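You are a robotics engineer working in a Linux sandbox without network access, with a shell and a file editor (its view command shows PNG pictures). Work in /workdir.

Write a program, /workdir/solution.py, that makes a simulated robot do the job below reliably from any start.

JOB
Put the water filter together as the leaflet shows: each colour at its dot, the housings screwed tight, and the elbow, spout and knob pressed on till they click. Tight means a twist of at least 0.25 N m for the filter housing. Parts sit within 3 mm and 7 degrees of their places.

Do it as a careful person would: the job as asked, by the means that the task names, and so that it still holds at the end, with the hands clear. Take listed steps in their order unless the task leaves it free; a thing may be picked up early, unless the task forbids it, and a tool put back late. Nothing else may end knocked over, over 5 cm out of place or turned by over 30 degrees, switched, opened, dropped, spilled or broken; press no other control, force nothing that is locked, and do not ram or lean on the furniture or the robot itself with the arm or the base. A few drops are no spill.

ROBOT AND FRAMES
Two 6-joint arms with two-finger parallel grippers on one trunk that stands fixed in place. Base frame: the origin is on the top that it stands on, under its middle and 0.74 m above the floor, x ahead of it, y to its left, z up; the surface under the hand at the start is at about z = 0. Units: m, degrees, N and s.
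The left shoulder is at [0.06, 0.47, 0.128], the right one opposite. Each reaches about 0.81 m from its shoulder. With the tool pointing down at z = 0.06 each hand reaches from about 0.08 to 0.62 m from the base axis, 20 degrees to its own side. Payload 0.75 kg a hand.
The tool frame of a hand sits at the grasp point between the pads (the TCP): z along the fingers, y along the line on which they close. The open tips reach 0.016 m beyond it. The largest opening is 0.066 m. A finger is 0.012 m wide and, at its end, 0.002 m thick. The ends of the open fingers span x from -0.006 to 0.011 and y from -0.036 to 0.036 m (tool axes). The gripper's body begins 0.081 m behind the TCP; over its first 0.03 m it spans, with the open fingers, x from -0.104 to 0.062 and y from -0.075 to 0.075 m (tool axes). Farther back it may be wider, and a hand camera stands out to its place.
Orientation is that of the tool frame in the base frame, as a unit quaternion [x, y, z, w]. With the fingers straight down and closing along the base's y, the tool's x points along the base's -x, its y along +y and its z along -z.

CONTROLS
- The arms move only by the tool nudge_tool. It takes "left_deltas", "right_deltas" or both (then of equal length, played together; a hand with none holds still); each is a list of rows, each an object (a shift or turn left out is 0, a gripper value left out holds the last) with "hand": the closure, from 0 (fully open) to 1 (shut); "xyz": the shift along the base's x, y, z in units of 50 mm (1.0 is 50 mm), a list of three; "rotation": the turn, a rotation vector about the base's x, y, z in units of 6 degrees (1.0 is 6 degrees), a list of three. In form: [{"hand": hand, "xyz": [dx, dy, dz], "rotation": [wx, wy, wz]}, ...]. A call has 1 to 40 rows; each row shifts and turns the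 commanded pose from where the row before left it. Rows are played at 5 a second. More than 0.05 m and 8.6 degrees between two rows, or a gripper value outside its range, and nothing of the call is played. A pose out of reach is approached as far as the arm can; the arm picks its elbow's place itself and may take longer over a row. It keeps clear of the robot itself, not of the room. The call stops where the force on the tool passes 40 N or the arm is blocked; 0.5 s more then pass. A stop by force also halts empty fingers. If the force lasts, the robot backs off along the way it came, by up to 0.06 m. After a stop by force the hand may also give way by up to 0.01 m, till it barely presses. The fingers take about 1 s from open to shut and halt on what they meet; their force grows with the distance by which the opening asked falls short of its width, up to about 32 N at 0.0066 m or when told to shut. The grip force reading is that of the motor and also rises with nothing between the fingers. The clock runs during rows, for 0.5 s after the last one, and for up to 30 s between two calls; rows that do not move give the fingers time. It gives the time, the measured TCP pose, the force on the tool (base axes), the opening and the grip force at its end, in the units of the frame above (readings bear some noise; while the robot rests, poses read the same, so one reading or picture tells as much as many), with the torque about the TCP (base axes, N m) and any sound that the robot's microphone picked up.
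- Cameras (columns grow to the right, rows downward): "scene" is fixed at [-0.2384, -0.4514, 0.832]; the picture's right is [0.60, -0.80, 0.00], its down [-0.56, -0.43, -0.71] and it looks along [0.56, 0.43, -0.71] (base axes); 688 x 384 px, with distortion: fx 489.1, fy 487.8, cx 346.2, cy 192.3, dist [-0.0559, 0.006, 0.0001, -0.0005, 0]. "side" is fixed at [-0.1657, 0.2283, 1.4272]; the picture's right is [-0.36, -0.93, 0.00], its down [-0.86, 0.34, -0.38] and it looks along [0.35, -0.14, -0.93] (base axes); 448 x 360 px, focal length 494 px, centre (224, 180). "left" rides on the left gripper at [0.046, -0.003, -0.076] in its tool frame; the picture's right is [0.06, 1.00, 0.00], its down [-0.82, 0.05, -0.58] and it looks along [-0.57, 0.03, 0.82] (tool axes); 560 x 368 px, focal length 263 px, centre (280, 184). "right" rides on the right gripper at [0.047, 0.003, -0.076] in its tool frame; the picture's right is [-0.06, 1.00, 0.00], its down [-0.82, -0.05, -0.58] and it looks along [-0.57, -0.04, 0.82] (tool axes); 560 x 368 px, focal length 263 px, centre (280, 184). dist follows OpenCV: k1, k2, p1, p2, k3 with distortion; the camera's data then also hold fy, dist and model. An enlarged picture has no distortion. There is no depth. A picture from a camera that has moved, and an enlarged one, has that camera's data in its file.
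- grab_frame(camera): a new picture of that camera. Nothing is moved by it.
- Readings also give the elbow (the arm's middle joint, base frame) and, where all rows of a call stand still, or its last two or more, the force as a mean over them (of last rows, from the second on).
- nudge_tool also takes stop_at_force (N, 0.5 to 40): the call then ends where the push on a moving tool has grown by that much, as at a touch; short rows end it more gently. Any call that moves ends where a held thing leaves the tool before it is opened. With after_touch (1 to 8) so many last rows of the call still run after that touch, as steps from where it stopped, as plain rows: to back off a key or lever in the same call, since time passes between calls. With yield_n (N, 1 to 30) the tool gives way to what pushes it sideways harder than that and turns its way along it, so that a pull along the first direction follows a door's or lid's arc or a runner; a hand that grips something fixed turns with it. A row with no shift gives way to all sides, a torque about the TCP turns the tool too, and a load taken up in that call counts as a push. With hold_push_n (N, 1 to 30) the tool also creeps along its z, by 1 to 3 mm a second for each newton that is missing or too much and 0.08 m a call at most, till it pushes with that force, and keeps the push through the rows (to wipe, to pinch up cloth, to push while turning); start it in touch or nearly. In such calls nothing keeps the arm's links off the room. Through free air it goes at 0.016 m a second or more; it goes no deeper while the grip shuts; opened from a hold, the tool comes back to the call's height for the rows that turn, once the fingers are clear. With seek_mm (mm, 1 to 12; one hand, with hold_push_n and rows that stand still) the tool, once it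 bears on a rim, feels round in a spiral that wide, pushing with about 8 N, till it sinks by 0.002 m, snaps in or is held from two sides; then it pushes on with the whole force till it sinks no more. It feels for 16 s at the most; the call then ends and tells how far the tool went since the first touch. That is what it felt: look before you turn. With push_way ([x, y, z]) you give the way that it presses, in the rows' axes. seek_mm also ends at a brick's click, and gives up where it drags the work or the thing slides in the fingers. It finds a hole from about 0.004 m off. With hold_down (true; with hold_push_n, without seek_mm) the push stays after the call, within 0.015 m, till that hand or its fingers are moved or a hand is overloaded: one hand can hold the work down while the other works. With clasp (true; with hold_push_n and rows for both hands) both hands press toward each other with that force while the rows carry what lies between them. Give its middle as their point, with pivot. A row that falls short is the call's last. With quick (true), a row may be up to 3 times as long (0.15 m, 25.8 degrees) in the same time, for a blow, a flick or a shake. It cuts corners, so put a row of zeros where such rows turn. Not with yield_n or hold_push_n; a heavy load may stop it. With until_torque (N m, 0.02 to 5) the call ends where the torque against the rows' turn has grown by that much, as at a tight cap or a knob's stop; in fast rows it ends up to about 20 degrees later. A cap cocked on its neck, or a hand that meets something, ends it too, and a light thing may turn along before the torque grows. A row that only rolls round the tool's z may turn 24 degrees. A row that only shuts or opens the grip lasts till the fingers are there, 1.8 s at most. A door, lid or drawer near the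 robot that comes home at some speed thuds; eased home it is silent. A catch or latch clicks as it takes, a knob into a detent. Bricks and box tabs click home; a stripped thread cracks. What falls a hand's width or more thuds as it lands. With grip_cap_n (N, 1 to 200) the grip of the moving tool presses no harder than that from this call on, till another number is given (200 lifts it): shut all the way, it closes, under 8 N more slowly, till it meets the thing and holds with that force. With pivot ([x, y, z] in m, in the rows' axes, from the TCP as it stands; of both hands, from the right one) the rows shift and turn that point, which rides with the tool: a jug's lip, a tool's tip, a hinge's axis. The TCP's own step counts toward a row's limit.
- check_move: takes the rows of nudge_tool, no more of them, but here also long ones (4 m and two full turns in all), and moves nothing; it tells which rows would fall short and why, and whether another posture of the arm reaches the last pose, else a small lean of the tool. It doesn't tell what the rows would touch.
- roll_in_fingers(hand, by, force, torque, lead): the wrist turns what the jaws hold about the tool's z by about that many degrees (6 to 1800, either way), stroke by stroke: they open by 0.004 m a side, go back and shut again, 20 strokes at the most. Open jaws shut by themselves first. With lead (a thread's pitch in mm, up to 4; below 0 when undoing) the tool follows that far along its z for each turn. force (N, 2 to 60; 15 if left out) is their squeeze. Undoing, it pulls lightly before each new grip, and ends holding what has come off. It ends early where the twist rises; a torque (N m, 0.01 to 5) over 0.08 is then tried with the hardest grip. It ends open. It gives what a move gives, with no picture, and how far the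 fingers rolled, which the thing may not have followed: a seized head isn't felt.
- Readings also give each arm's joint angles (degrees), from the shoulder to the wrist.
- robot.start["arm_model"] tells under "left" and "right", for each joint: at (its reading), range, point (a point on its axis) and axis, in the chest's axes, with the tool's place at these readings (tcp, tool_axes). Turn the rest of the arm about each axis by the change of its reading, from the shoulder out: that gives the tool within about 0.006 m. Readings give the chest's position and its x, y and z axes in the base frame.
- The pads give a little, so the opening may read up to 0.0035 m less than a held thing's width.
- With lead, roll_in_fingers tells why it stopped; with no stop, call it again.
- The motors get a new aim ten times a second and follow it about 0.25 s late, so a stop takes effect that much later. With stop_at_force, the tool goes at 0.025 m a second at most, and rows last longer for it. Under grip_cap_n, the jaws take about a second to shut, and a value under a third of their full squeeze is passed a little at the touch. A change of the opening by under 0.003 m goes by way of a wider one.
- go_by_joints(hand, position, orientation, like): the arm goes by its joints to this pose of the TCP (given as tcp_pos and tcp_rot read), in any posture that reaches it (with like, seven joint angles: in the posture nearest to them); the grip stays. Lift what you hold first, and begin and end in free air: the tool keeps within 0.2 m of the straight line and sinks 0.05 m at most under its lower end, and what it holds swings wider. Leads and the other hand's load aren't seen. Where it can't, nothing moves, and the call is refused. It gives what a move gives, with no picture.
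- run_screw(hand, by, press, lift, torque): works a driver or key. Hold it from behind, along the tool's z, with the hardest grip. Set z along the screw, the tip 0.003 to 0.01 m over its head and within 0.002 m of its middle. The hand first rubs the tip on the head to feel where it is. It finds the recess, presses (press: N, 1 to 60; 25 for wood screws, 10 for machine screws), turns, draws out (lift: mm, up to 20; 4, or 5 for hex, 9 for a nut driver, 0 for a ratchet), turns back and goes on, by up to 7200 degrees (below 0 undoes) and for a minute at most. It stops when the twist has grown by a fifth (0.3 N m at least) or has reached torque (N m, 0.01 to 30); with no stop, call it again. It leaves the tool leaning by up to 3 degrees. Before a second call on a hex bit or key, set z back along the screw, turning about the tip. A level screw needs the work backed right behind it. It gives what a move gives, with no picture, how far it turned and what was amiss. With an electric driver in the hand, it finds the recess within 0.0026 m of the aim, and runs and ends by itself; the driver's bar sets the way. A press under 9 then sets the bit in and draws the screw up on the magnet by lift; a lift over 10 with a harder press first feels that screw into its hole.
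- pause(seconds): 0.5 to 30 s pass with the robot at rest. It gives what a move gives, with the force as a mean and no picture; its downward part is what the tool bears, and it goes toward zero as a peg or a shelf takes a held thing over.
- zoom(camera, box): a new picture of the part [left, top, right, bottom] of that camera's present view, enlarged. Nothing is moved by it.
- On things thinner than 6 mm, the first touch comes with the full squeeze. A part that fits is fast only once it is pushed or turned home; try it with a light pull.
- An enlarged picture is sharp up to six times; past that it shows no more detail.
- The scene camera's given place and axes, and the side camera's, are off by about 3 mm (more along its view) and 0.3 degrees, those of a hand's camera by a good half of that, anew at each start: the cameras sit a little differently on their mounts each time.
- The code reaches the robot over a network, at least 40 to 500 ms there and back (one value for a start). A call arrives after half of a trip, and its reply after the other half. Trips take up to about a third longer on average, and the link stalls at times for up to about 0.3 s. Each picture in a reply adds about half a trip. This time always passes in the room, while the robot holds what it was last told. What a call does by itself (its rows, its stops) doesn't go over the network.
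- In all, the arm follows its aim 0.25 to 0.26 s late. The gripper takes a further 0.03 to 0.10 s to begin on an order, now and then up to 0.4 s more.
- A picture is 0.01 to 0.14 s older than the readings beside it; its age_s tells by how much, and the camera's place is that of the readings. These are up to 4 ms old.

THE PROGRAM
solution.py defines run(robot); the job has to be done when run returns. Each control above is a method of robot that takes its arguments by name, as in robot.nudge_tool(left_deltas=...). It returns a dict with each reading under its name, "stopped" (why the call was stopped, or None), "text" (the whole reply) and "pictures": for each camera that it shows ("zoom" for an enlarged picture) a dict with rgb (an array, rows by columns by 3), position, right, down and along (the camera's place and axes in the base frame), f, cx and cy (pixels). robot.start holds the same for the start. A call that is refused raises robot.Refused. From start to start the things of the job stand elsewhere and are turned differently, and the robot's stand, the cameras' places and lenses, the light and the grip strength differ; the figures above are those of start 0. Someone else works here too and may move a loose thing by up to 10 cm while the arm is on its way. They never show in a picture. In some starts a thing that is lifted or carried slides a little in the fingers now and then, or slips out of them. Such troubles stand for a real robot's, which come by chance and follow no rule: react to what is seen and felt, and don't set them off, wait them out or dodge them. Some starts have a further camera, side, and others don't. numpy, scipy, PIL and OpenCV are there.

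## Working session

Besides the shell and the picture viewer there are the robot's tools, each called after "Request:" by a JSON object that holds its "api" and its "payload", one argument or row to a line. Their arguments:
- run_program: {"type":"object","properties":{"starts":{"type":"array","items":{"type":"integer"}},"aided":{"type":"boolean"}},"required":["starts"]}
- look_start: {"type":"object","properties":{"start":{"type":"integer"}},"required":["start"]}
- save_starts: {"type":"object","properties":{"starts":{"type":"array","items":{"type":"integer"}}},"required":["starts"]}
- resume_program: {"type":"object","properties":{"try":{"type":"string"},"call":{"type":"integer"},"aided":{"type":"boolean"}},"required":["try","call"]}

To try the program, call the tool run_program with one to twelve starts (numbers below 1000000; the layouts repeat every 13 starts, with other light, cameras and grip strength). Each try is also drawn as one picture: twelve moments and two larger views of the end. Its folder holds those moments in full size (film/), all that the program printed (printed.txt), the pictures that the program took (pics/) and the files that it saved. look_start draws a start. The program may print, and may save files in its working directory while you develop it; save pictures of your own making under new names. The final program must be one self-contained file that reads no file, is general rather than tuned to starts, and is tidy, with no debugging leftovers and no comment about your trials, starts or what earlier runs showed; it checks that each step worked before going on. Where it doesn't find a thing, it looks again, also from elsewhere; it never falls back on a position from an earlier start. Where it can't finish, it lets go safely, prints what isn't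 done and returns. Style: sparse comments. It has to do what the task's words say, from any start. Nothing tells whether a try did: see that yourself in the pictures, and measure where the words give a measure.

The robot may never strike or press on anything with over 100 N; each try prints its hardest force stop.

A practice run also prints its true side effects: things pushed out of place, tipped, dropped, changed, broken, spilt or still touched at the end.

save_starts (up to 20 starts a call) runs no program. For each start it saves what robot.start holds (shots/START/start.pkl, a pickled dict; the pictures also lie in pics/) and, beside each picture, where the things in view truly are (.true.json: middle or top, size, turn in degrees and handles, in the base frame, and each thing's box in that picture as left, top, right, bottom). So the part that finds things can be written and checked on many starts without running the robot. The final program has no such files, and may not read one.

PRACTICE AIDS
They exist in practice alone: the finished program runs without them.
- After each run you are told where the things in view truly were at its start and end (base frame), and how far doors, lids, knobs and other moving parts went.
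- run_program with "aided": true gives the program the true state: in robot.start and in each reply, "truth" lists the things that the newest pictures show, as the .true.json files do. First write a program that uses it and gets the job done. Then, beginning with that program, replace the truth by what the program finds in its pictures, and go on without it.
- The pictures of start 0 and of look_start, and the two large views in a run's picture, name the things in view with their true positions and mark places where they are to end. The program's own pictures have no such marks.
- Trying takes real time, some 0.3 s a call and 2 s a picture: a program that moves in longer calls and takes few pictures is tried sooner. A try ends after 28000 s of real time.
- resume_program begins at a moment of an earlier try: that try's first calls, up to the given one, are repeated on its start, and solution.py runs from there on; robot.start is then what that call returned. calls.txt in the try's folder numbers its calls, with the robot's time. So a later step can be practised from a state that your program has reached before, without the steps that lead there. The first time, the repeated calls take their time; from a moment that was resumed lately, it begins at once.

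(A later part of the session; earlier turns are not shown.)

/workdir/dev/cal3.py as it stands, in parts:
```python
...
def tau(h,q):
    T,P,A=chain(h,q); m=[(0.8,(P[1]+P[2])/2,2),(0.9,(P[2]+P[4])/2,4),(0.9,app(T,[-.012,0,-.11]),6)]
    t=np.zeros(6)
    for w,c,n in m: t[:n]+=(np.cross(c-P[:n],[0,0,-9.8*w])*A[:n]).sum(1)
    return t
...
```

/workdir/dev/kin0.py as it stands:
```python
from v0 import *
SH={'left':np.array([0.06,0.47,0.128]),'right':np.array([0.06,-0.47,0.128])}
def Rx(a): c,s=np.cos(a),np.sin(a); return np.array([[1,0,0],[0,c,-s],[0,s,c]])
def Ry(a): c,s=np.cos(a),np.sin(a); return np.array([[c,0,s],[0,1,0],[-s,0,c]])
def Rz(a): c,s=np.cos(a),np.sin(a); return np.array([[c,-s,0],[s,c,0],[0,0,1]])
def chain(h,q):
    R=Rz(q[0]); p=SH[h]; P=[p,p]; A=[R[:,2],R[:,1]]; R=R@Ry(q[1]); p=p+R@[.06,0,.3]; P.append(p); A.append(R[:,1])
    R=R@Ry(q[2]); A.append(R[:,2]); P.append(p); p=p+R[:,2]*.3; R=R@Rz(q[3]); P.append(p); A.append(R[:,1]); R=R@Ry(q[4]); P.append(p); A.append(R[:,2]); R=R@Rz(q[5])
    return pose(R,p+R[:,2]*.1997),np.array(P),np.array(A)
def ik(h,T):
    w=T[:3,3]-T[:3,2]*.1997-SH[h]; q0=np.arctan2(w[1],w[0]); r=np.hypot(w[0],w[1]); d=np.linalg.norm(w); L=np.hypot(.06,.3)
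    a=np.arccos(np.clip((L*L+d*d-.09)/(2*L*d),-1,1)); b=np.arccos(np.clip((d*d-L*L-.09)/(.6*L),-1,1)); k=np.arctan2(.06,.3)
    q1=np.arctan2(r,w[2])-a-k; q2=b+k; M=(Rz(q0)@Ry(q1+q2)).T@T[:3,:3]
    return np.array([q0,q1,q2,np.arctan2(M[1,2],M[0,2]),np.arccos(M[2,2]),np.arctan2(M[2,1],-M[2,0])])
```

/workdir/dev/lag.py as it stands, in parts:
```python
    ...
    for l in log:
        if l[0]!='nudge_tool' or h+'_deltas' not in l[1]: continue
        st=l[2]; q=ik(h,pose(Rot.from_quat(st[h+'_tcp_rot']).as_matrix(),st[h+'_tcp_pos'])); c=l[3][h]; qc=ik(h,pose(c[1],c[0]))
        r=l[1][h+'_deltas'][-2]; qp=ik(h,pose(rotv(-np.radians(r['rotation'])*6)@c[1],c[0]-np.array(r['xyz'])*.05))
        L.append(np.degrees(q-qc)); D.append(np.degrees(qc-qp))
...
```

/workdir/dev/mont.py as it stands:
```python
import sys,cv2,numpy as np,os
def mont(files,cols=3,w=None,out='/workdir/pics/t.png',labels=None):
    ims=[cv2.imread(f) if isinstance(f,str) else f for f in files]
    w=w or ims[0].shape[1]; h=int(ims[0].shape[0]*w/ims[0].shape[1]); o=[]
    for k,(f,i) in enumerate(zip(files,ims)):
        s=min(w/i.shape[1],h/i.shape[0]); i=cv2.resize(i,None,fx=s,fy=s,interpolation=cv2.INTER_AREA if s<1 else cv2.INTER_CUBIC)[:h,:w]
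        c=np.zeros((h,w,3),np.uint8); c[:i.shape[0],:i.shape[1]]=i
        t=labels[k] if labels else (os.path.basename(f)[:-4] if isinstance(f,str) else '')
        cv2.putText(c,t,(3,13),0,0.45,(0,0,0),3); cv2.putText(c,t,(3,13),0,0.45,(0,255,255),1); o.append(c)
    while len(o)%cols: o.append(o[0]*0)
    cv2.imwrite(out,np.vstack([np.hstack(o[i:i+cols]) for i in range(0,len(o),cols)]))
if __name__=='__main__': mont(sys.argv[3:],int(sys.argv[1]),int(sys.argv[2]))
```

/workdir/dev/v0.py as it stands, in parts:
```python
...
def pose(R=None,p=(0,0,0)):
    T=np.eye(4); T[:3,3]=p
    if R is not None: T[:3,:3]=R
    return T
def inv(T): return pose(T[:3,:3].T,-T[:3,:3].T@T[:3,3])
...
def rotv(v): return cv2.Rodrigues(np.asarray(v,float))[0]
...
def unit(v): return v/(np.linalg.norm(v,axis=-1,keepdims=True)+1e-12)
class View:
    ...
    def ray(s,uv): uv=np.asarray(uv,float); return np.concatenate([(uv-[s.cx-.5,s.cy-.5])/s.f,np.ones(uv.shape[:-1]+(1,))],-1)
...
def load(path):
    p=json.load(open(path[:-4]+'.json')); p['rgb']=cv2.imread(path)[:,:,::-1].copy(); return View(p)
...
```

View /workdir/pics/t.png

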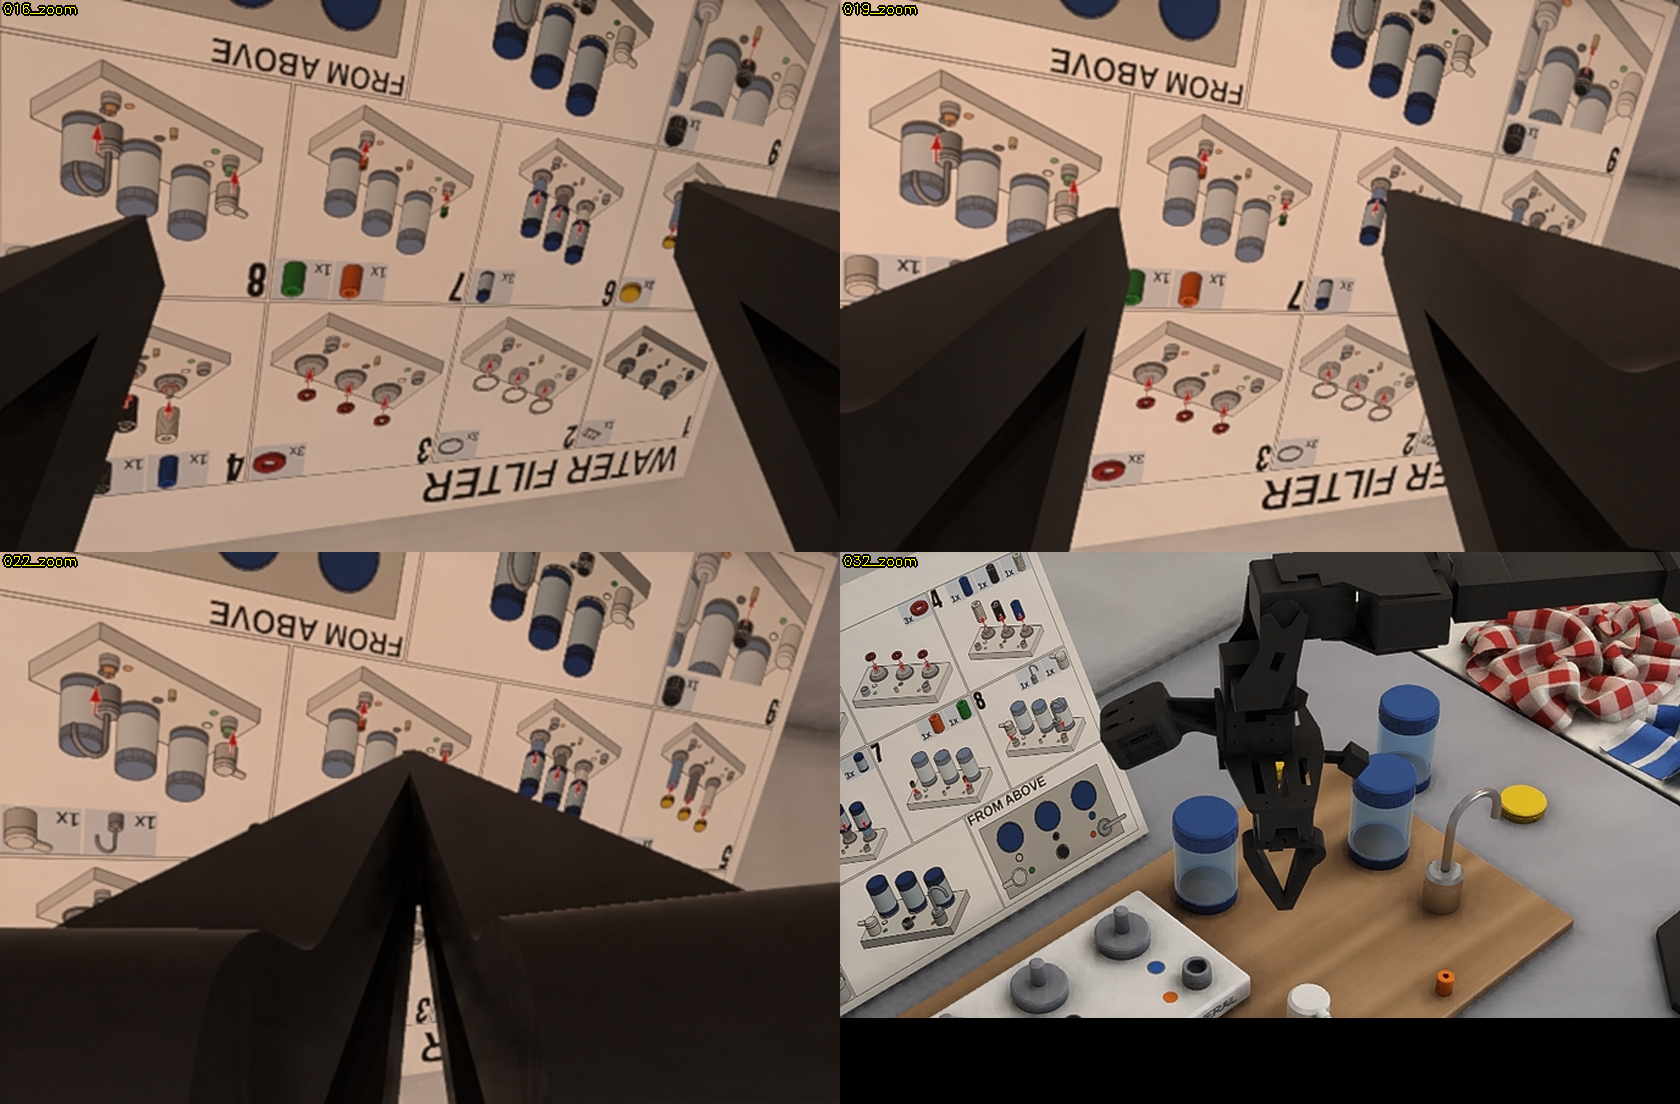

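```bash
cd /workdir/dev; cat > fing.py <<'EOF'
from kin0 import *
np.set_printoptions(suppress=True,linewidth=200,precision=1)
log=pickle.load(open('../runs/006_start1/log.pkl','rb'))
sts=[]; st=None
for l in log:
    if 'clock' in l[2]: st=l[2]
    if l[0]=='grab_frame' and l[1]['camera']=='right': sts.append(st)
V={}
for n,st in zip((15,18,21),sts):
    Tt=pose(Rot.from_quat(st['right_tcp_rot']).as_matrix(),st['right_tcp_pos'])
    for k,nm in ((n,'right'),(n+1,'zoom')):
        v=load(f'../runs/006_start1/pics/{k:03d}_{nm}.png'); v.M=inv(Tt)@v.T; v.g=st['right_finger_gap']; V[k]=v
print(V[15].M*[1,1,1,1000],V[16].f,V[16].cx,V[16].cy)
def tri(sg,obs):
    A=[];b=[]
    for k,u,w,s in obs:
        v=V[k]; d=unit(v.M[:3,:3]@v.ray([u/s-.5,w/s-.5])); o=v.M[:3,3]-[0,sg*v.g/2,0]; P=np.eye(3)-np.outer(d,d); A.append(P); b.append(P@o)
    A=np.vstack(A); b=np.concatenate(b); x=np.linalg.lstsq(A,b,rcond=None)[0]; return x*1e3,np.abs(A@x-b).max()*1e3
print('LA',tri(-1,[(16,145,216,1.5),(19,277,208,1.5),(22,410,200,1.5)]))
print('LB',tri(-1,[(16,163,286,1.5),(19,289,272,1.5)]))
print('RA',tri(1,[(16,685,183,1.5),(19,550,191,1.5),(22,411,200,1.5)]))
print('RB',tri(1,[(16,674,255,1.5),(19,543,255,1.5)]))
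# lines: intersect planes
def line(sg,obs):
    N=[];c=[]
    for k,p,q,s in obs:
        v=V[k]; n=unit(np.cross(*(v.M[:3,:3]@v.ray(np.array(x)/s-.5) for x in (p,q)))); N.append(n); c.append(n@(v.M[:3,3]-[0,sg*v.g/2,0]))
    N=np.array(N); c=np.array(c)
    return [np.r_[np.linalg.lstsq(N[:,:2],c-N[:,2]*z,rcond=None)[0],z]*1e3 for z in (.016,0,-.02,-.04)]
print('L inner',line(-1,[(16,(163,286),(75,552),1.5),(19,(289,272),(231,552),1.5)]))
print('R inner',line(1,[(16,(674,255),(797,552),1.5),(19,(543,255),(622,552),1.5)]))
print('L outer',line(-1,[(16,(145,216),(0,253),1.5),(19,(277,208),(0,314),1.5),(22,(405,200),(65,374),1.5)]))
print('R outer',line(1,[(16,(685,183),(840,208),1.5),(19,(553,191),(840,270),1.5),(22,(418,200),(743,337),1.5)]))
EOF
python3 fing.py
cat > fr.py <<'EOF'
from kin0 import *
np.set_printoptions(suppress=True,linewidth=220,precision=2)
for s in (1,8):
    o=pickle.load(open(f'../runs/007_start{s}/fr.pkl','rb'))
    for h in ('left','right'):
        c=np.degrees([x[h][0] for x in o]); q=np.degrees([x[h][1] for x in o]); c0=c[1]
        import PIL.Image
        im=np.full((300,1800,3),255,np.uint8)
        for j in range(6):
            for i in range(len(o)):
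                cv2.circle(im,(j*300+10+i*3,int(170-(c[i,j]-c0[j])*60)),1,(255,0,0),-1); cv2.circle(im,(j*300+10+i*3,int(170-(q[i,j]-c0[j])*60)),1,(0,0,255),-1)
        yield_=globals().setdefault('ims',[]); yield_.append(im)
        print(s,h,c0); print((q-c)[-8:])
cv2.imwrite('../pics/t.png',np.vstack(ims))
EOF
python3 fr.py
```

```text
[[  -0.1   -0.8   -0.6   45.6]
 [   1.    -0.    -0.     2.9]
 [   0.    -0.6    0.8  -75.7]
 [   0.     0.     0.  1000. ]] 526.0 280.0 248.0
LA (array([ 7.2, -0.6, 15.7]), np.float64(0.09792650639234984))
LB (array([-1.9, -0.5, 15.2]), np.float64(0.3331470747215395))
RA (array([ 7.5, -0.2, 15.6]), np.float64(0.3724869207541125))
RB (array([-2.1, -0.3, 16.5]), np.float64(0.3261262160948507))
L inner [array([-3.2, -1.1, 16. ]), array([-8.5, -2.3,  0. ]), array([-15.1,  -3.7, -20. ]), array([-21.6,  -5.2, -40. ])]
R inner [array([-3.5,  0.2, 16. ]), array([-8.4,  1.3,  0. ]), array([-14.4,   2.8, -20. ]), array([-20.5,   4.3, -40. ])]
L outer [array([ 6.8, -1.8, 16. ]), array([11.6, -5. ,  0. ]), array([ 17.5,  -8.9, -20. ]), array([ 23.4, -12.9, -40. ])]
R outer [array([ 7.5, -0.2, 16. ]), array([11.8,  4.7,  0. ]), array([ 17.1,  10.7, -20. ]), array([ 22.5,  16.8, -40. ])]
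1 left [-45.    16.14  76.12  -0.    67.74   0.  ]
[[-0.05 -0.05 -0.03 -0.31 -0.32  0.03]
 [-0.06  0.03 -0.11 -0.23 -0.18  0.01]
 [ 0.23  1.31  1.02  0.23 -0.38  0.06]
 [ 0.21  1.26  0.99  0.16 -0.46  0.06]
 [-0.28 -0.19 -0.03 -0.27 -0.54 -0.06]
 [-0.3  -0.1   0.04 -0.23 -0.44 -0.14]
 [ 0.32  1.62  0.34 -0.07  0.26  0.46]
 [ 0.29  1.59  0.26 -0.02  0.27  0.41]]
1 right [ 22.48  -8.36 104.83  -0.    83.52  12.48]
[[-0.53 -1.1   0.48  0.11 -0.37 -0.53]
 [-0.37 -1.08  0.55  0.06 -0.33 -0.37]
 [ 0.36  0.22  1.01  0.31  0.26  0.52]
 [ 0.1   0.24  0.83  0.4   0.39  0.26]
 [-0.3  -0.8   0.07 -0.07 -0.2  -0.27]
 [-0.3  -0.76  0.12 -0.03 -0.19 -0.28]
 [ 0.21  0.13  1.21  0.27  0.04  0.49]
 [ 0.2   0.08  1.14  0.08 -0.01  0.39]]
8 left [-45.    16.14  76.12  -0.    67.74   0.  ]
[[-0.06 -0.18 -0.27 -0.12 -0.13 -0.  ]
 [-0.05 -0.12 -0.29 -0.06 -0.02  0.1 ]
 [ 0.54  1.2   0.7  -0.14  0.05  0.58]
 [ 0.51  1.06  0.63 -0.1  -0.09  0.43]
 [-0.1  -0.55  0.36 -0.3  -0.59  0.13]
 [-0.1  -0.46  0.39 -0.23 -0.56  0.1 ]
 [ 0.73  1.26  0.69 -0.12  0.15  0.76]
 [ 0.73  1.23  0.69 -0.19  0.04  0.78]]
8 right [ 22.48  -8.36 104.83  -0.    83.52  12.48]
[[-0.56 -0.9   0.25  0.17 -0.12 -0.68]
 [-0.56 -0.89  0.31  0.22 -0.09 -0.57]
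 [-0.12  0.14  1.12  0.44  0.06 -0.09]
 [-0.11  0.13  1.05  0.4   0.03 -0.08]
 [-0.45 -0.45  0.12  0.23 -0.35 -0.59]
 [-0.43 -0.42  0.18  0.27 -0.33 -0.58]
 [-0.02  0.33  1.16  0.48 -0.06 -0.11]
 [-0.04  0.34  1.03  0.44 -0.05 -0.13]]
```

View /workdir/pics/t.png

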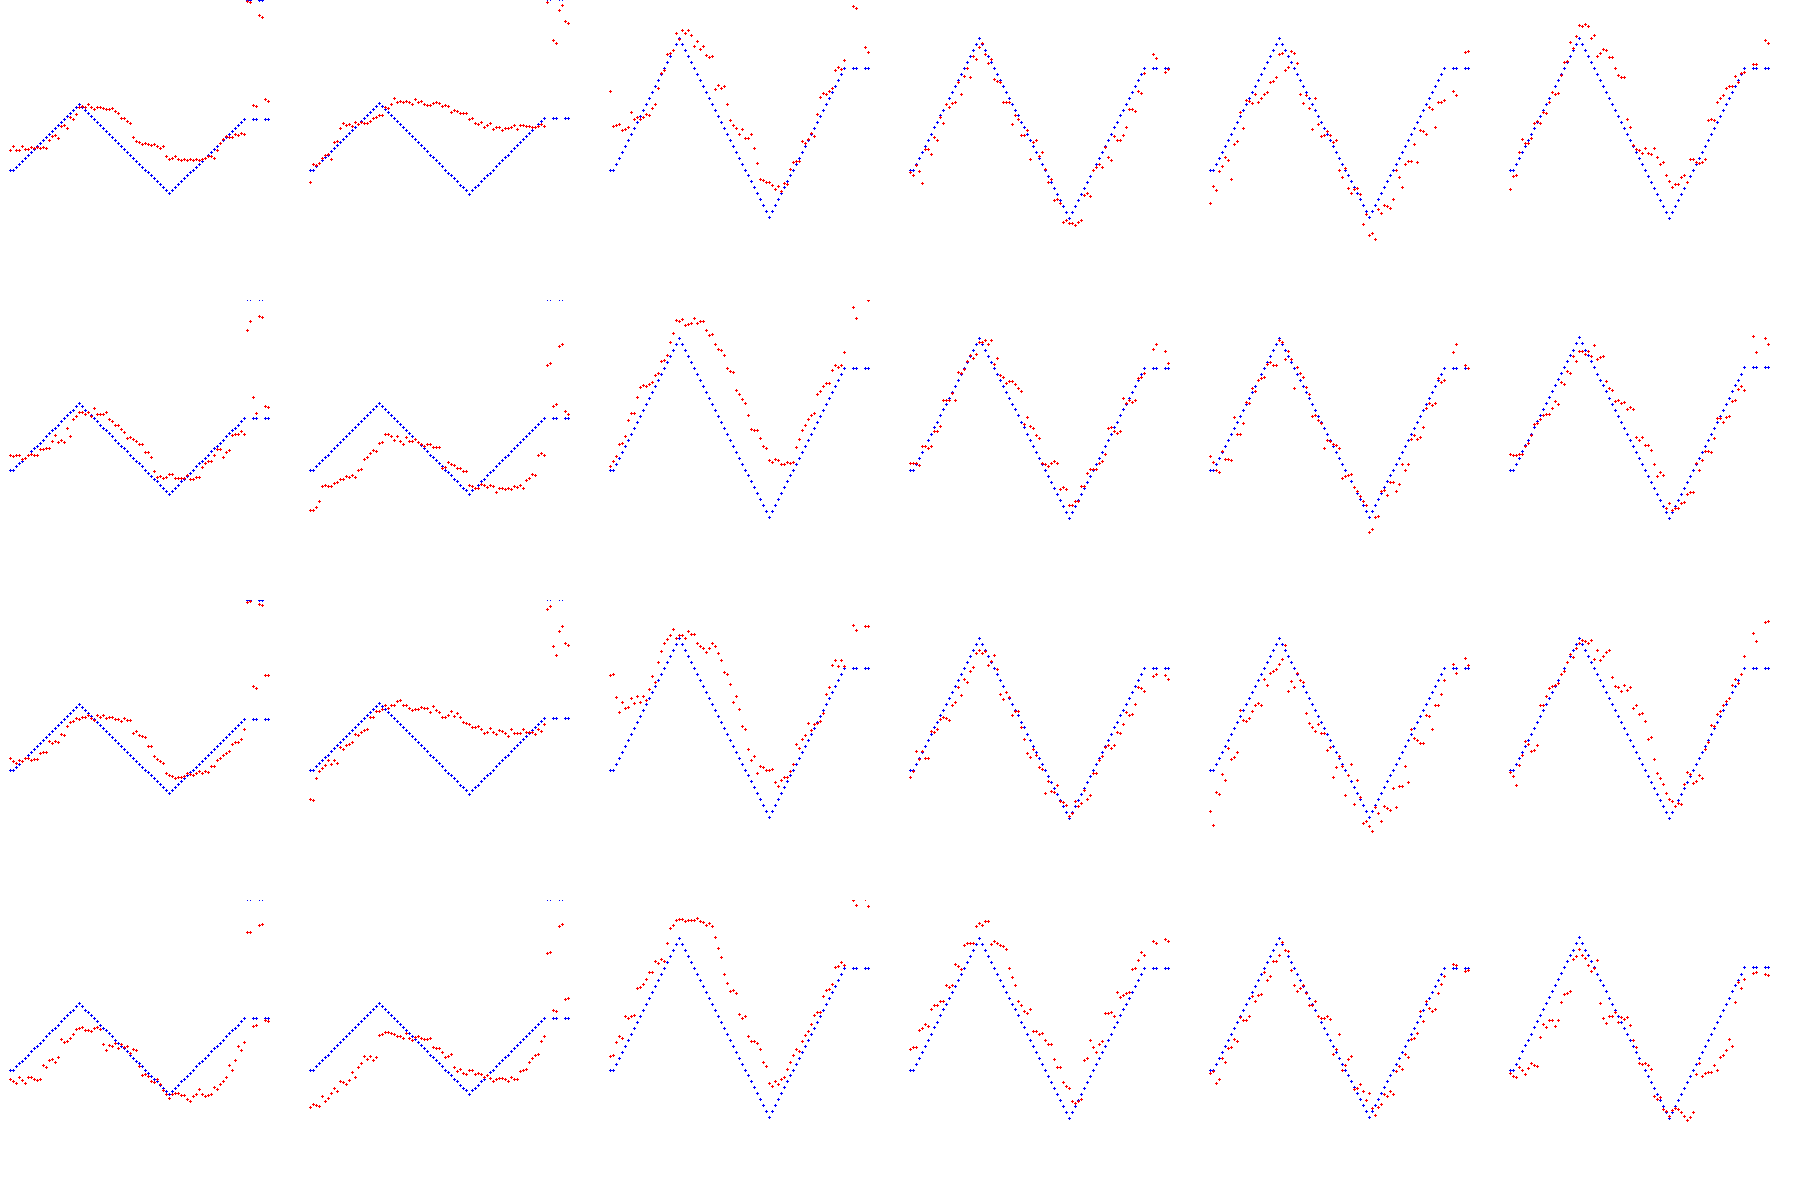

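```bash
cd /workdir
python3 - <<'EOF'
import json,glob,collections
S=collections.OrderedDict()
for f in glob.glob('shots/*/pics/*.true.json')+glob.glob('runs/*/pics/*.true.json'):
    for t in json.load(open(f))['things']:
        S.setdefault(t['name'],[]).append((f,t))
for k,v in S.items():
    print(k,len(v),v[0][1]['size'],{a:b for a,b in v[0][1].items() if a not in('name','size','box','centre')})
for k in S:
    if any(w in k for w in('elbow','spout','knob','leaf','board')):
        seen=set()
        for f,t in S[k]:
            if f.split('/')[1] in seen: continue
            seen.add(f.split('/')[1]); print(k,f.split('/')[1],t['centre'],t['yaw'],t['tilt'],t['foot_top_z'])
EOF
python3 dev/mont.py 4 420 $(ls runs/005_start1/pics/*.png | awk -F/ '{n=substr($4,1,3)+0; if(n>=76&&n<=106)print}' | head -16)
```

```text
filter base 52 [0.27, 0.14, 0.062] {'yaw': -90.0, 'tilt': 0, 'foot_top_z': [0.012, 0.074]}
housing seal 156 [0.055, 0.055, 0.005] {'yaw': 147.0, 'tilt': 0, 'foot_top_z': [0.012, 0.017]}
cartridge washer 152 [0.03, 0.03, 0.006] {'yaw': 30.0, 'tilt': 0, 'foot_top_z': [0.0, 0.006]}
sediment cartridge 52 [0.036, 0.036, 0.062] {'yaw': -38.0, 'tilt': 0, 'foot_top_z': [0.012, 0.074]}
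cartridge cap 156 [0.044, 0.044, 0.012] {'yaw': -179.0, 'tilt': 0, 'foot_top_z': [0.012, 0.024]}
carbon cartridge 52 [0.036, 0.036, 0.062] {'yaw': -180.0, 'tilt': 90, 'foot_top_z': [-0.007, 0.043]}
mineral cartridge 52 [0.036, 0.036, 0.062] {'yaw': -170.0, 'tilt': 0, 'foot_top_z': [0.0, 0.062]}
flow limiter 52 [0.014, 0.014, 0.018] {'yaw': -5.0, 'tilt': 0, 'foot_top_z': [0.012, 0.03]}
check valve 52 [0.014, 0.014, 0.018] {'yaw': 53.0, 'tilt': 0, 'foot_top_z': [0.012, 0.03]}
filter housing 56 [0.054, 0.054, 0.089] {'yaw': -90.0, 'tilt': 0, 'foot_top_z': [0.012, 0.101]}
```

View /workdir/pics/t.png

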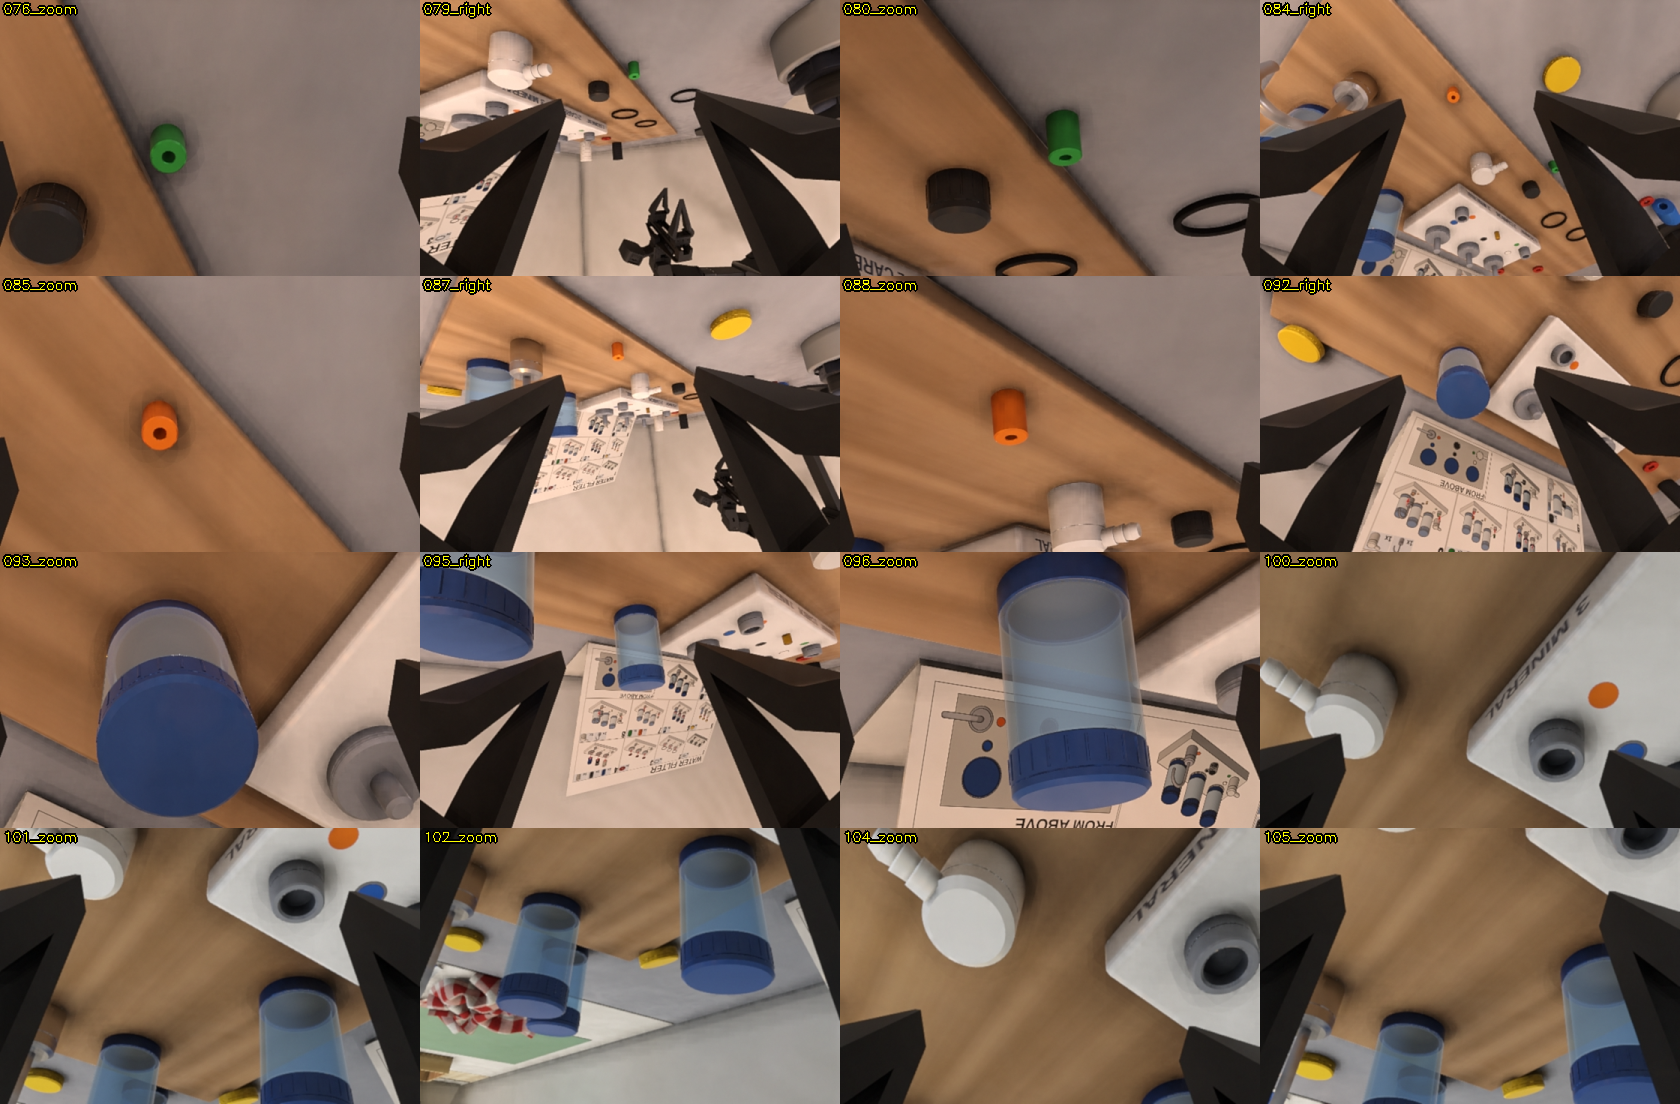

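```bash
cd /workdir/dev; cat ../runs/006_start1/pics/015_right.json; echo; cat ../runs/006_start1/pics/028_zoom.json; echo; python3 - <<'EOF'
from kin0 import *
np.set_printoptions(suppress=True,linewidth=200,precision=2)
print({k:round(float(v),2) for k,v in pickle.load(open('g.pkl','rb')).items()})
import importlib
src=open('cal3.py').read(); exec(src[src.index('def tau'):src.index('def res')])
rows=[]
for d in glob.glob('../runs/00[4567]_start*/log.pkl'):
    log=pickle.load(open(d,'rb')); prev={}
    for l in log:
        if l[0]!='nudge_tool': continue
        if l[2]['stopped']: break
        for h in SH:
            if h+'_deltas' not in l[1]: continue
            c=l[3][h]; qc=ik(h,pose(c[1],c[0])); q=ik(h,pose(Rot.from_quat(l[2][h+'_tcp_rot']).as_matrix(),l[2][h+'_tcp_pos']))
            R=c[1].copy(); p=c[0].copy()
            mv=[r for r in l[1][h+'_deltas'] if 'rotation' in r][-2:]
            for r in mv[::-1]: p=p-np.array(r['xyz'])*.05; R=rotv(-np.radians(6)*np.array(r['rotation']))@R
            rows.append((np.degrees(q-qc),np.degrees(qc-ik(h,pose(R,p))),tau(h,q),np.degrees(q)))
L,D,Tq,Q=[np.array(x) for x in zip(*rows)]
for j in range(6):
    k=(np.abs(D[:,j])>1.0)&(np.abs(L[:,j])<3)&(Q[:,4]>15); s=np.sign(D[k,j]); A=np.c_[np.ones(k.sum()),Tq[k,j],-s,-s*np.abs(Tq[k,j])]
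    x=np.linalg.lstsq(A+0,L[k,j],rcond=1e-3)[0]; print(j,k.sum(),x,'rms',(A@x-L[k,j]).std().round(2),'tau',Tq[k,j].min().round(2),Tq[k,j].max().round(2))
st=pickle.load(open('../shots/0/start.pkl','rb')); print(list(st)); print(st['text'][:1500])
print(log[1][2]['text'])
EOF
```

```text
{"position": [0.3283, -0.2015, 0.2331], "right": [-0.5391, 0.8409, 0.0474], "down": [0.0938, 0.0041, 0.9956], "along": [0.837, 0.5411, -0.0811], "f": 263.0, "cx": 280.0, "cy": 184.0, "age_s": 0.046}
{"position": [-0.2611, 0.458, 0.9157], "right": [-0.6818, -0.7316, 0.0], "down": [-0.5382, 0.5016, -0.6773], "along": [0.4955, -0.4617, -0.7357], "f": 1245.4, "cx": 311.8, "cy": 361.7, "age_s": 0.042}
{'t': 27.15, 'bx': 85.0, 'by': 30.85, 'br': 22.54, 'bh': 39.53, 'bc': 1.5, 'sr': 5.85, 'sh': 62.0, 'sc': 1.2, 'dy': -10.05, 'dr': 6.82, 'gx': 71.94, 'gy': -42.0, 'gr': 5.59, 'px': 99.96, 'py': -42.06, 'pr': 11.71, 'pr2': 11.25, 'ph': 42.25, 'pb': 7.4, 'ky': -42.02, 'kr': 4.73, 'kh': 39.67, 'X': 134.09, 'Y': 69.2}
0 148 [0.03 0.   0.14 0.  ] rms 0.34 tau 0.0 0.0
1 153 [-0.19  0.08  0.01  0.09] rms 0.36 tau 1.35 9.14
2 146 [-5.2   1.39 -2.81  0.82] rms 0.57 tau 3.57 4.47
3 129 [ 0.13 -3.15  0.15  0.84] rms 0.37 tau -0.39 0.53
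4 142 [ 0.18 -1.32 -0.03  0.74] rms 0.55 tau -0.03 0.6
5 156 [ -0.   -42.4    0.31 -69.55] rms 0.34 tau -0.01 0.01
['stopped', 'text', 'clock', 'left_tcp_pos', 'left_tcp_rot', 'left_force', 'left_wrist_torque', 'left_finger_gap', 'left_grip_force', 'left_joint angles', 'left_elbow', 'right_tcp_pos', 'right_tcp_rot', 'right_force', 'right_wrist_torque', 'right_finger_gap', 'right_grip_force', 'right_joint angles', 'right_elbow', 'chest position', 'chest axes', 'pictures', 'arm_model']
clock: 0.0
left_tcp_pos: [0.3463, 0.0647, 0.2291]
left_tcp_rot: [0.004, 1.0, 0.01, -0.007]
left_force: [0.1, -0.8, -0.6]
left_wrist_torque: [0.02, -0.01, 0.0]
left_finger_gap: 0.066
left_grip_force: 0.0
left_joint angles: [54.8, 32.7, 0.0, 41.7, 0.0, 107.0, 54.2]
left_elbow: [0.1847, 0.2963, 0.348]
right_tcp_pos: [0.2915, -0.2018, 0.3053]
right_tcp_rot: [-0.003, 1.0, -0.006, -0.006]
right_force: [0.2, 0.3, -0.1]
right_wrist_torque: [0.01, -0.06, -0.02]
right_finger_gap: 0.0657
right_grip_force: 0.1
right_joint angles: [49.2, 1.7, 0.0, 73.1, 0.1, 106.3, 48.9]
right_elbow: [0.1057, -0.4191, 0.4264]
chest position: [-0.0001, -0.0002, 0.128]
chest axes: [[1.0, 0.0004, 0.0], [-0.0004, 1.0, 0.0], [0.0, 0.0, 1.0]]
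clock: 1.4
left_tcp_pos: [0.2508, 0.421, 0.2547]
left_tcp_rot: [0.003, 1.0, 0.0, 0.004]
left_force: [2.3, -0.2, 0.9]
left_wrist_torque: [-0.02, -0.03, -0.07]
left_finger_gap: 0.0661
left_grip_force: 0.1
left_joint angles: [14.5, -30.7, 0.0, 113.4, -0.1, 96.9, 14.1]
left_elbow: [-0.0397, 0.496, 0.4121]
right_tcp_pos: [0.3343, -0.4346, 0.2922]
right_tcp_rot: [0.001, 1.0, -0.003, -0.011]
right_force: [-0.7, 0.1, -1.1]
right_wrist_torque: [0.0, -0.03, 0.01]
right_finger_gap: 0.0659
right_grip_force: 0.0
right_joint angles: [7.4, -13.7, 0.0, 92.6, -0.1, 102.4, 7.4]
right_elbow: [0.0428, -0.4726, 0.4322]
left joints allow a turn about the tool's z of: [190.0, -160.0]
chest position: [0.0001, 0.0001, 0.1279]
chest axes: [[1.0, 0.0, 0.0], [0.0, 1.0, 0.0], [0.0, 0.0, 1.0]]
```

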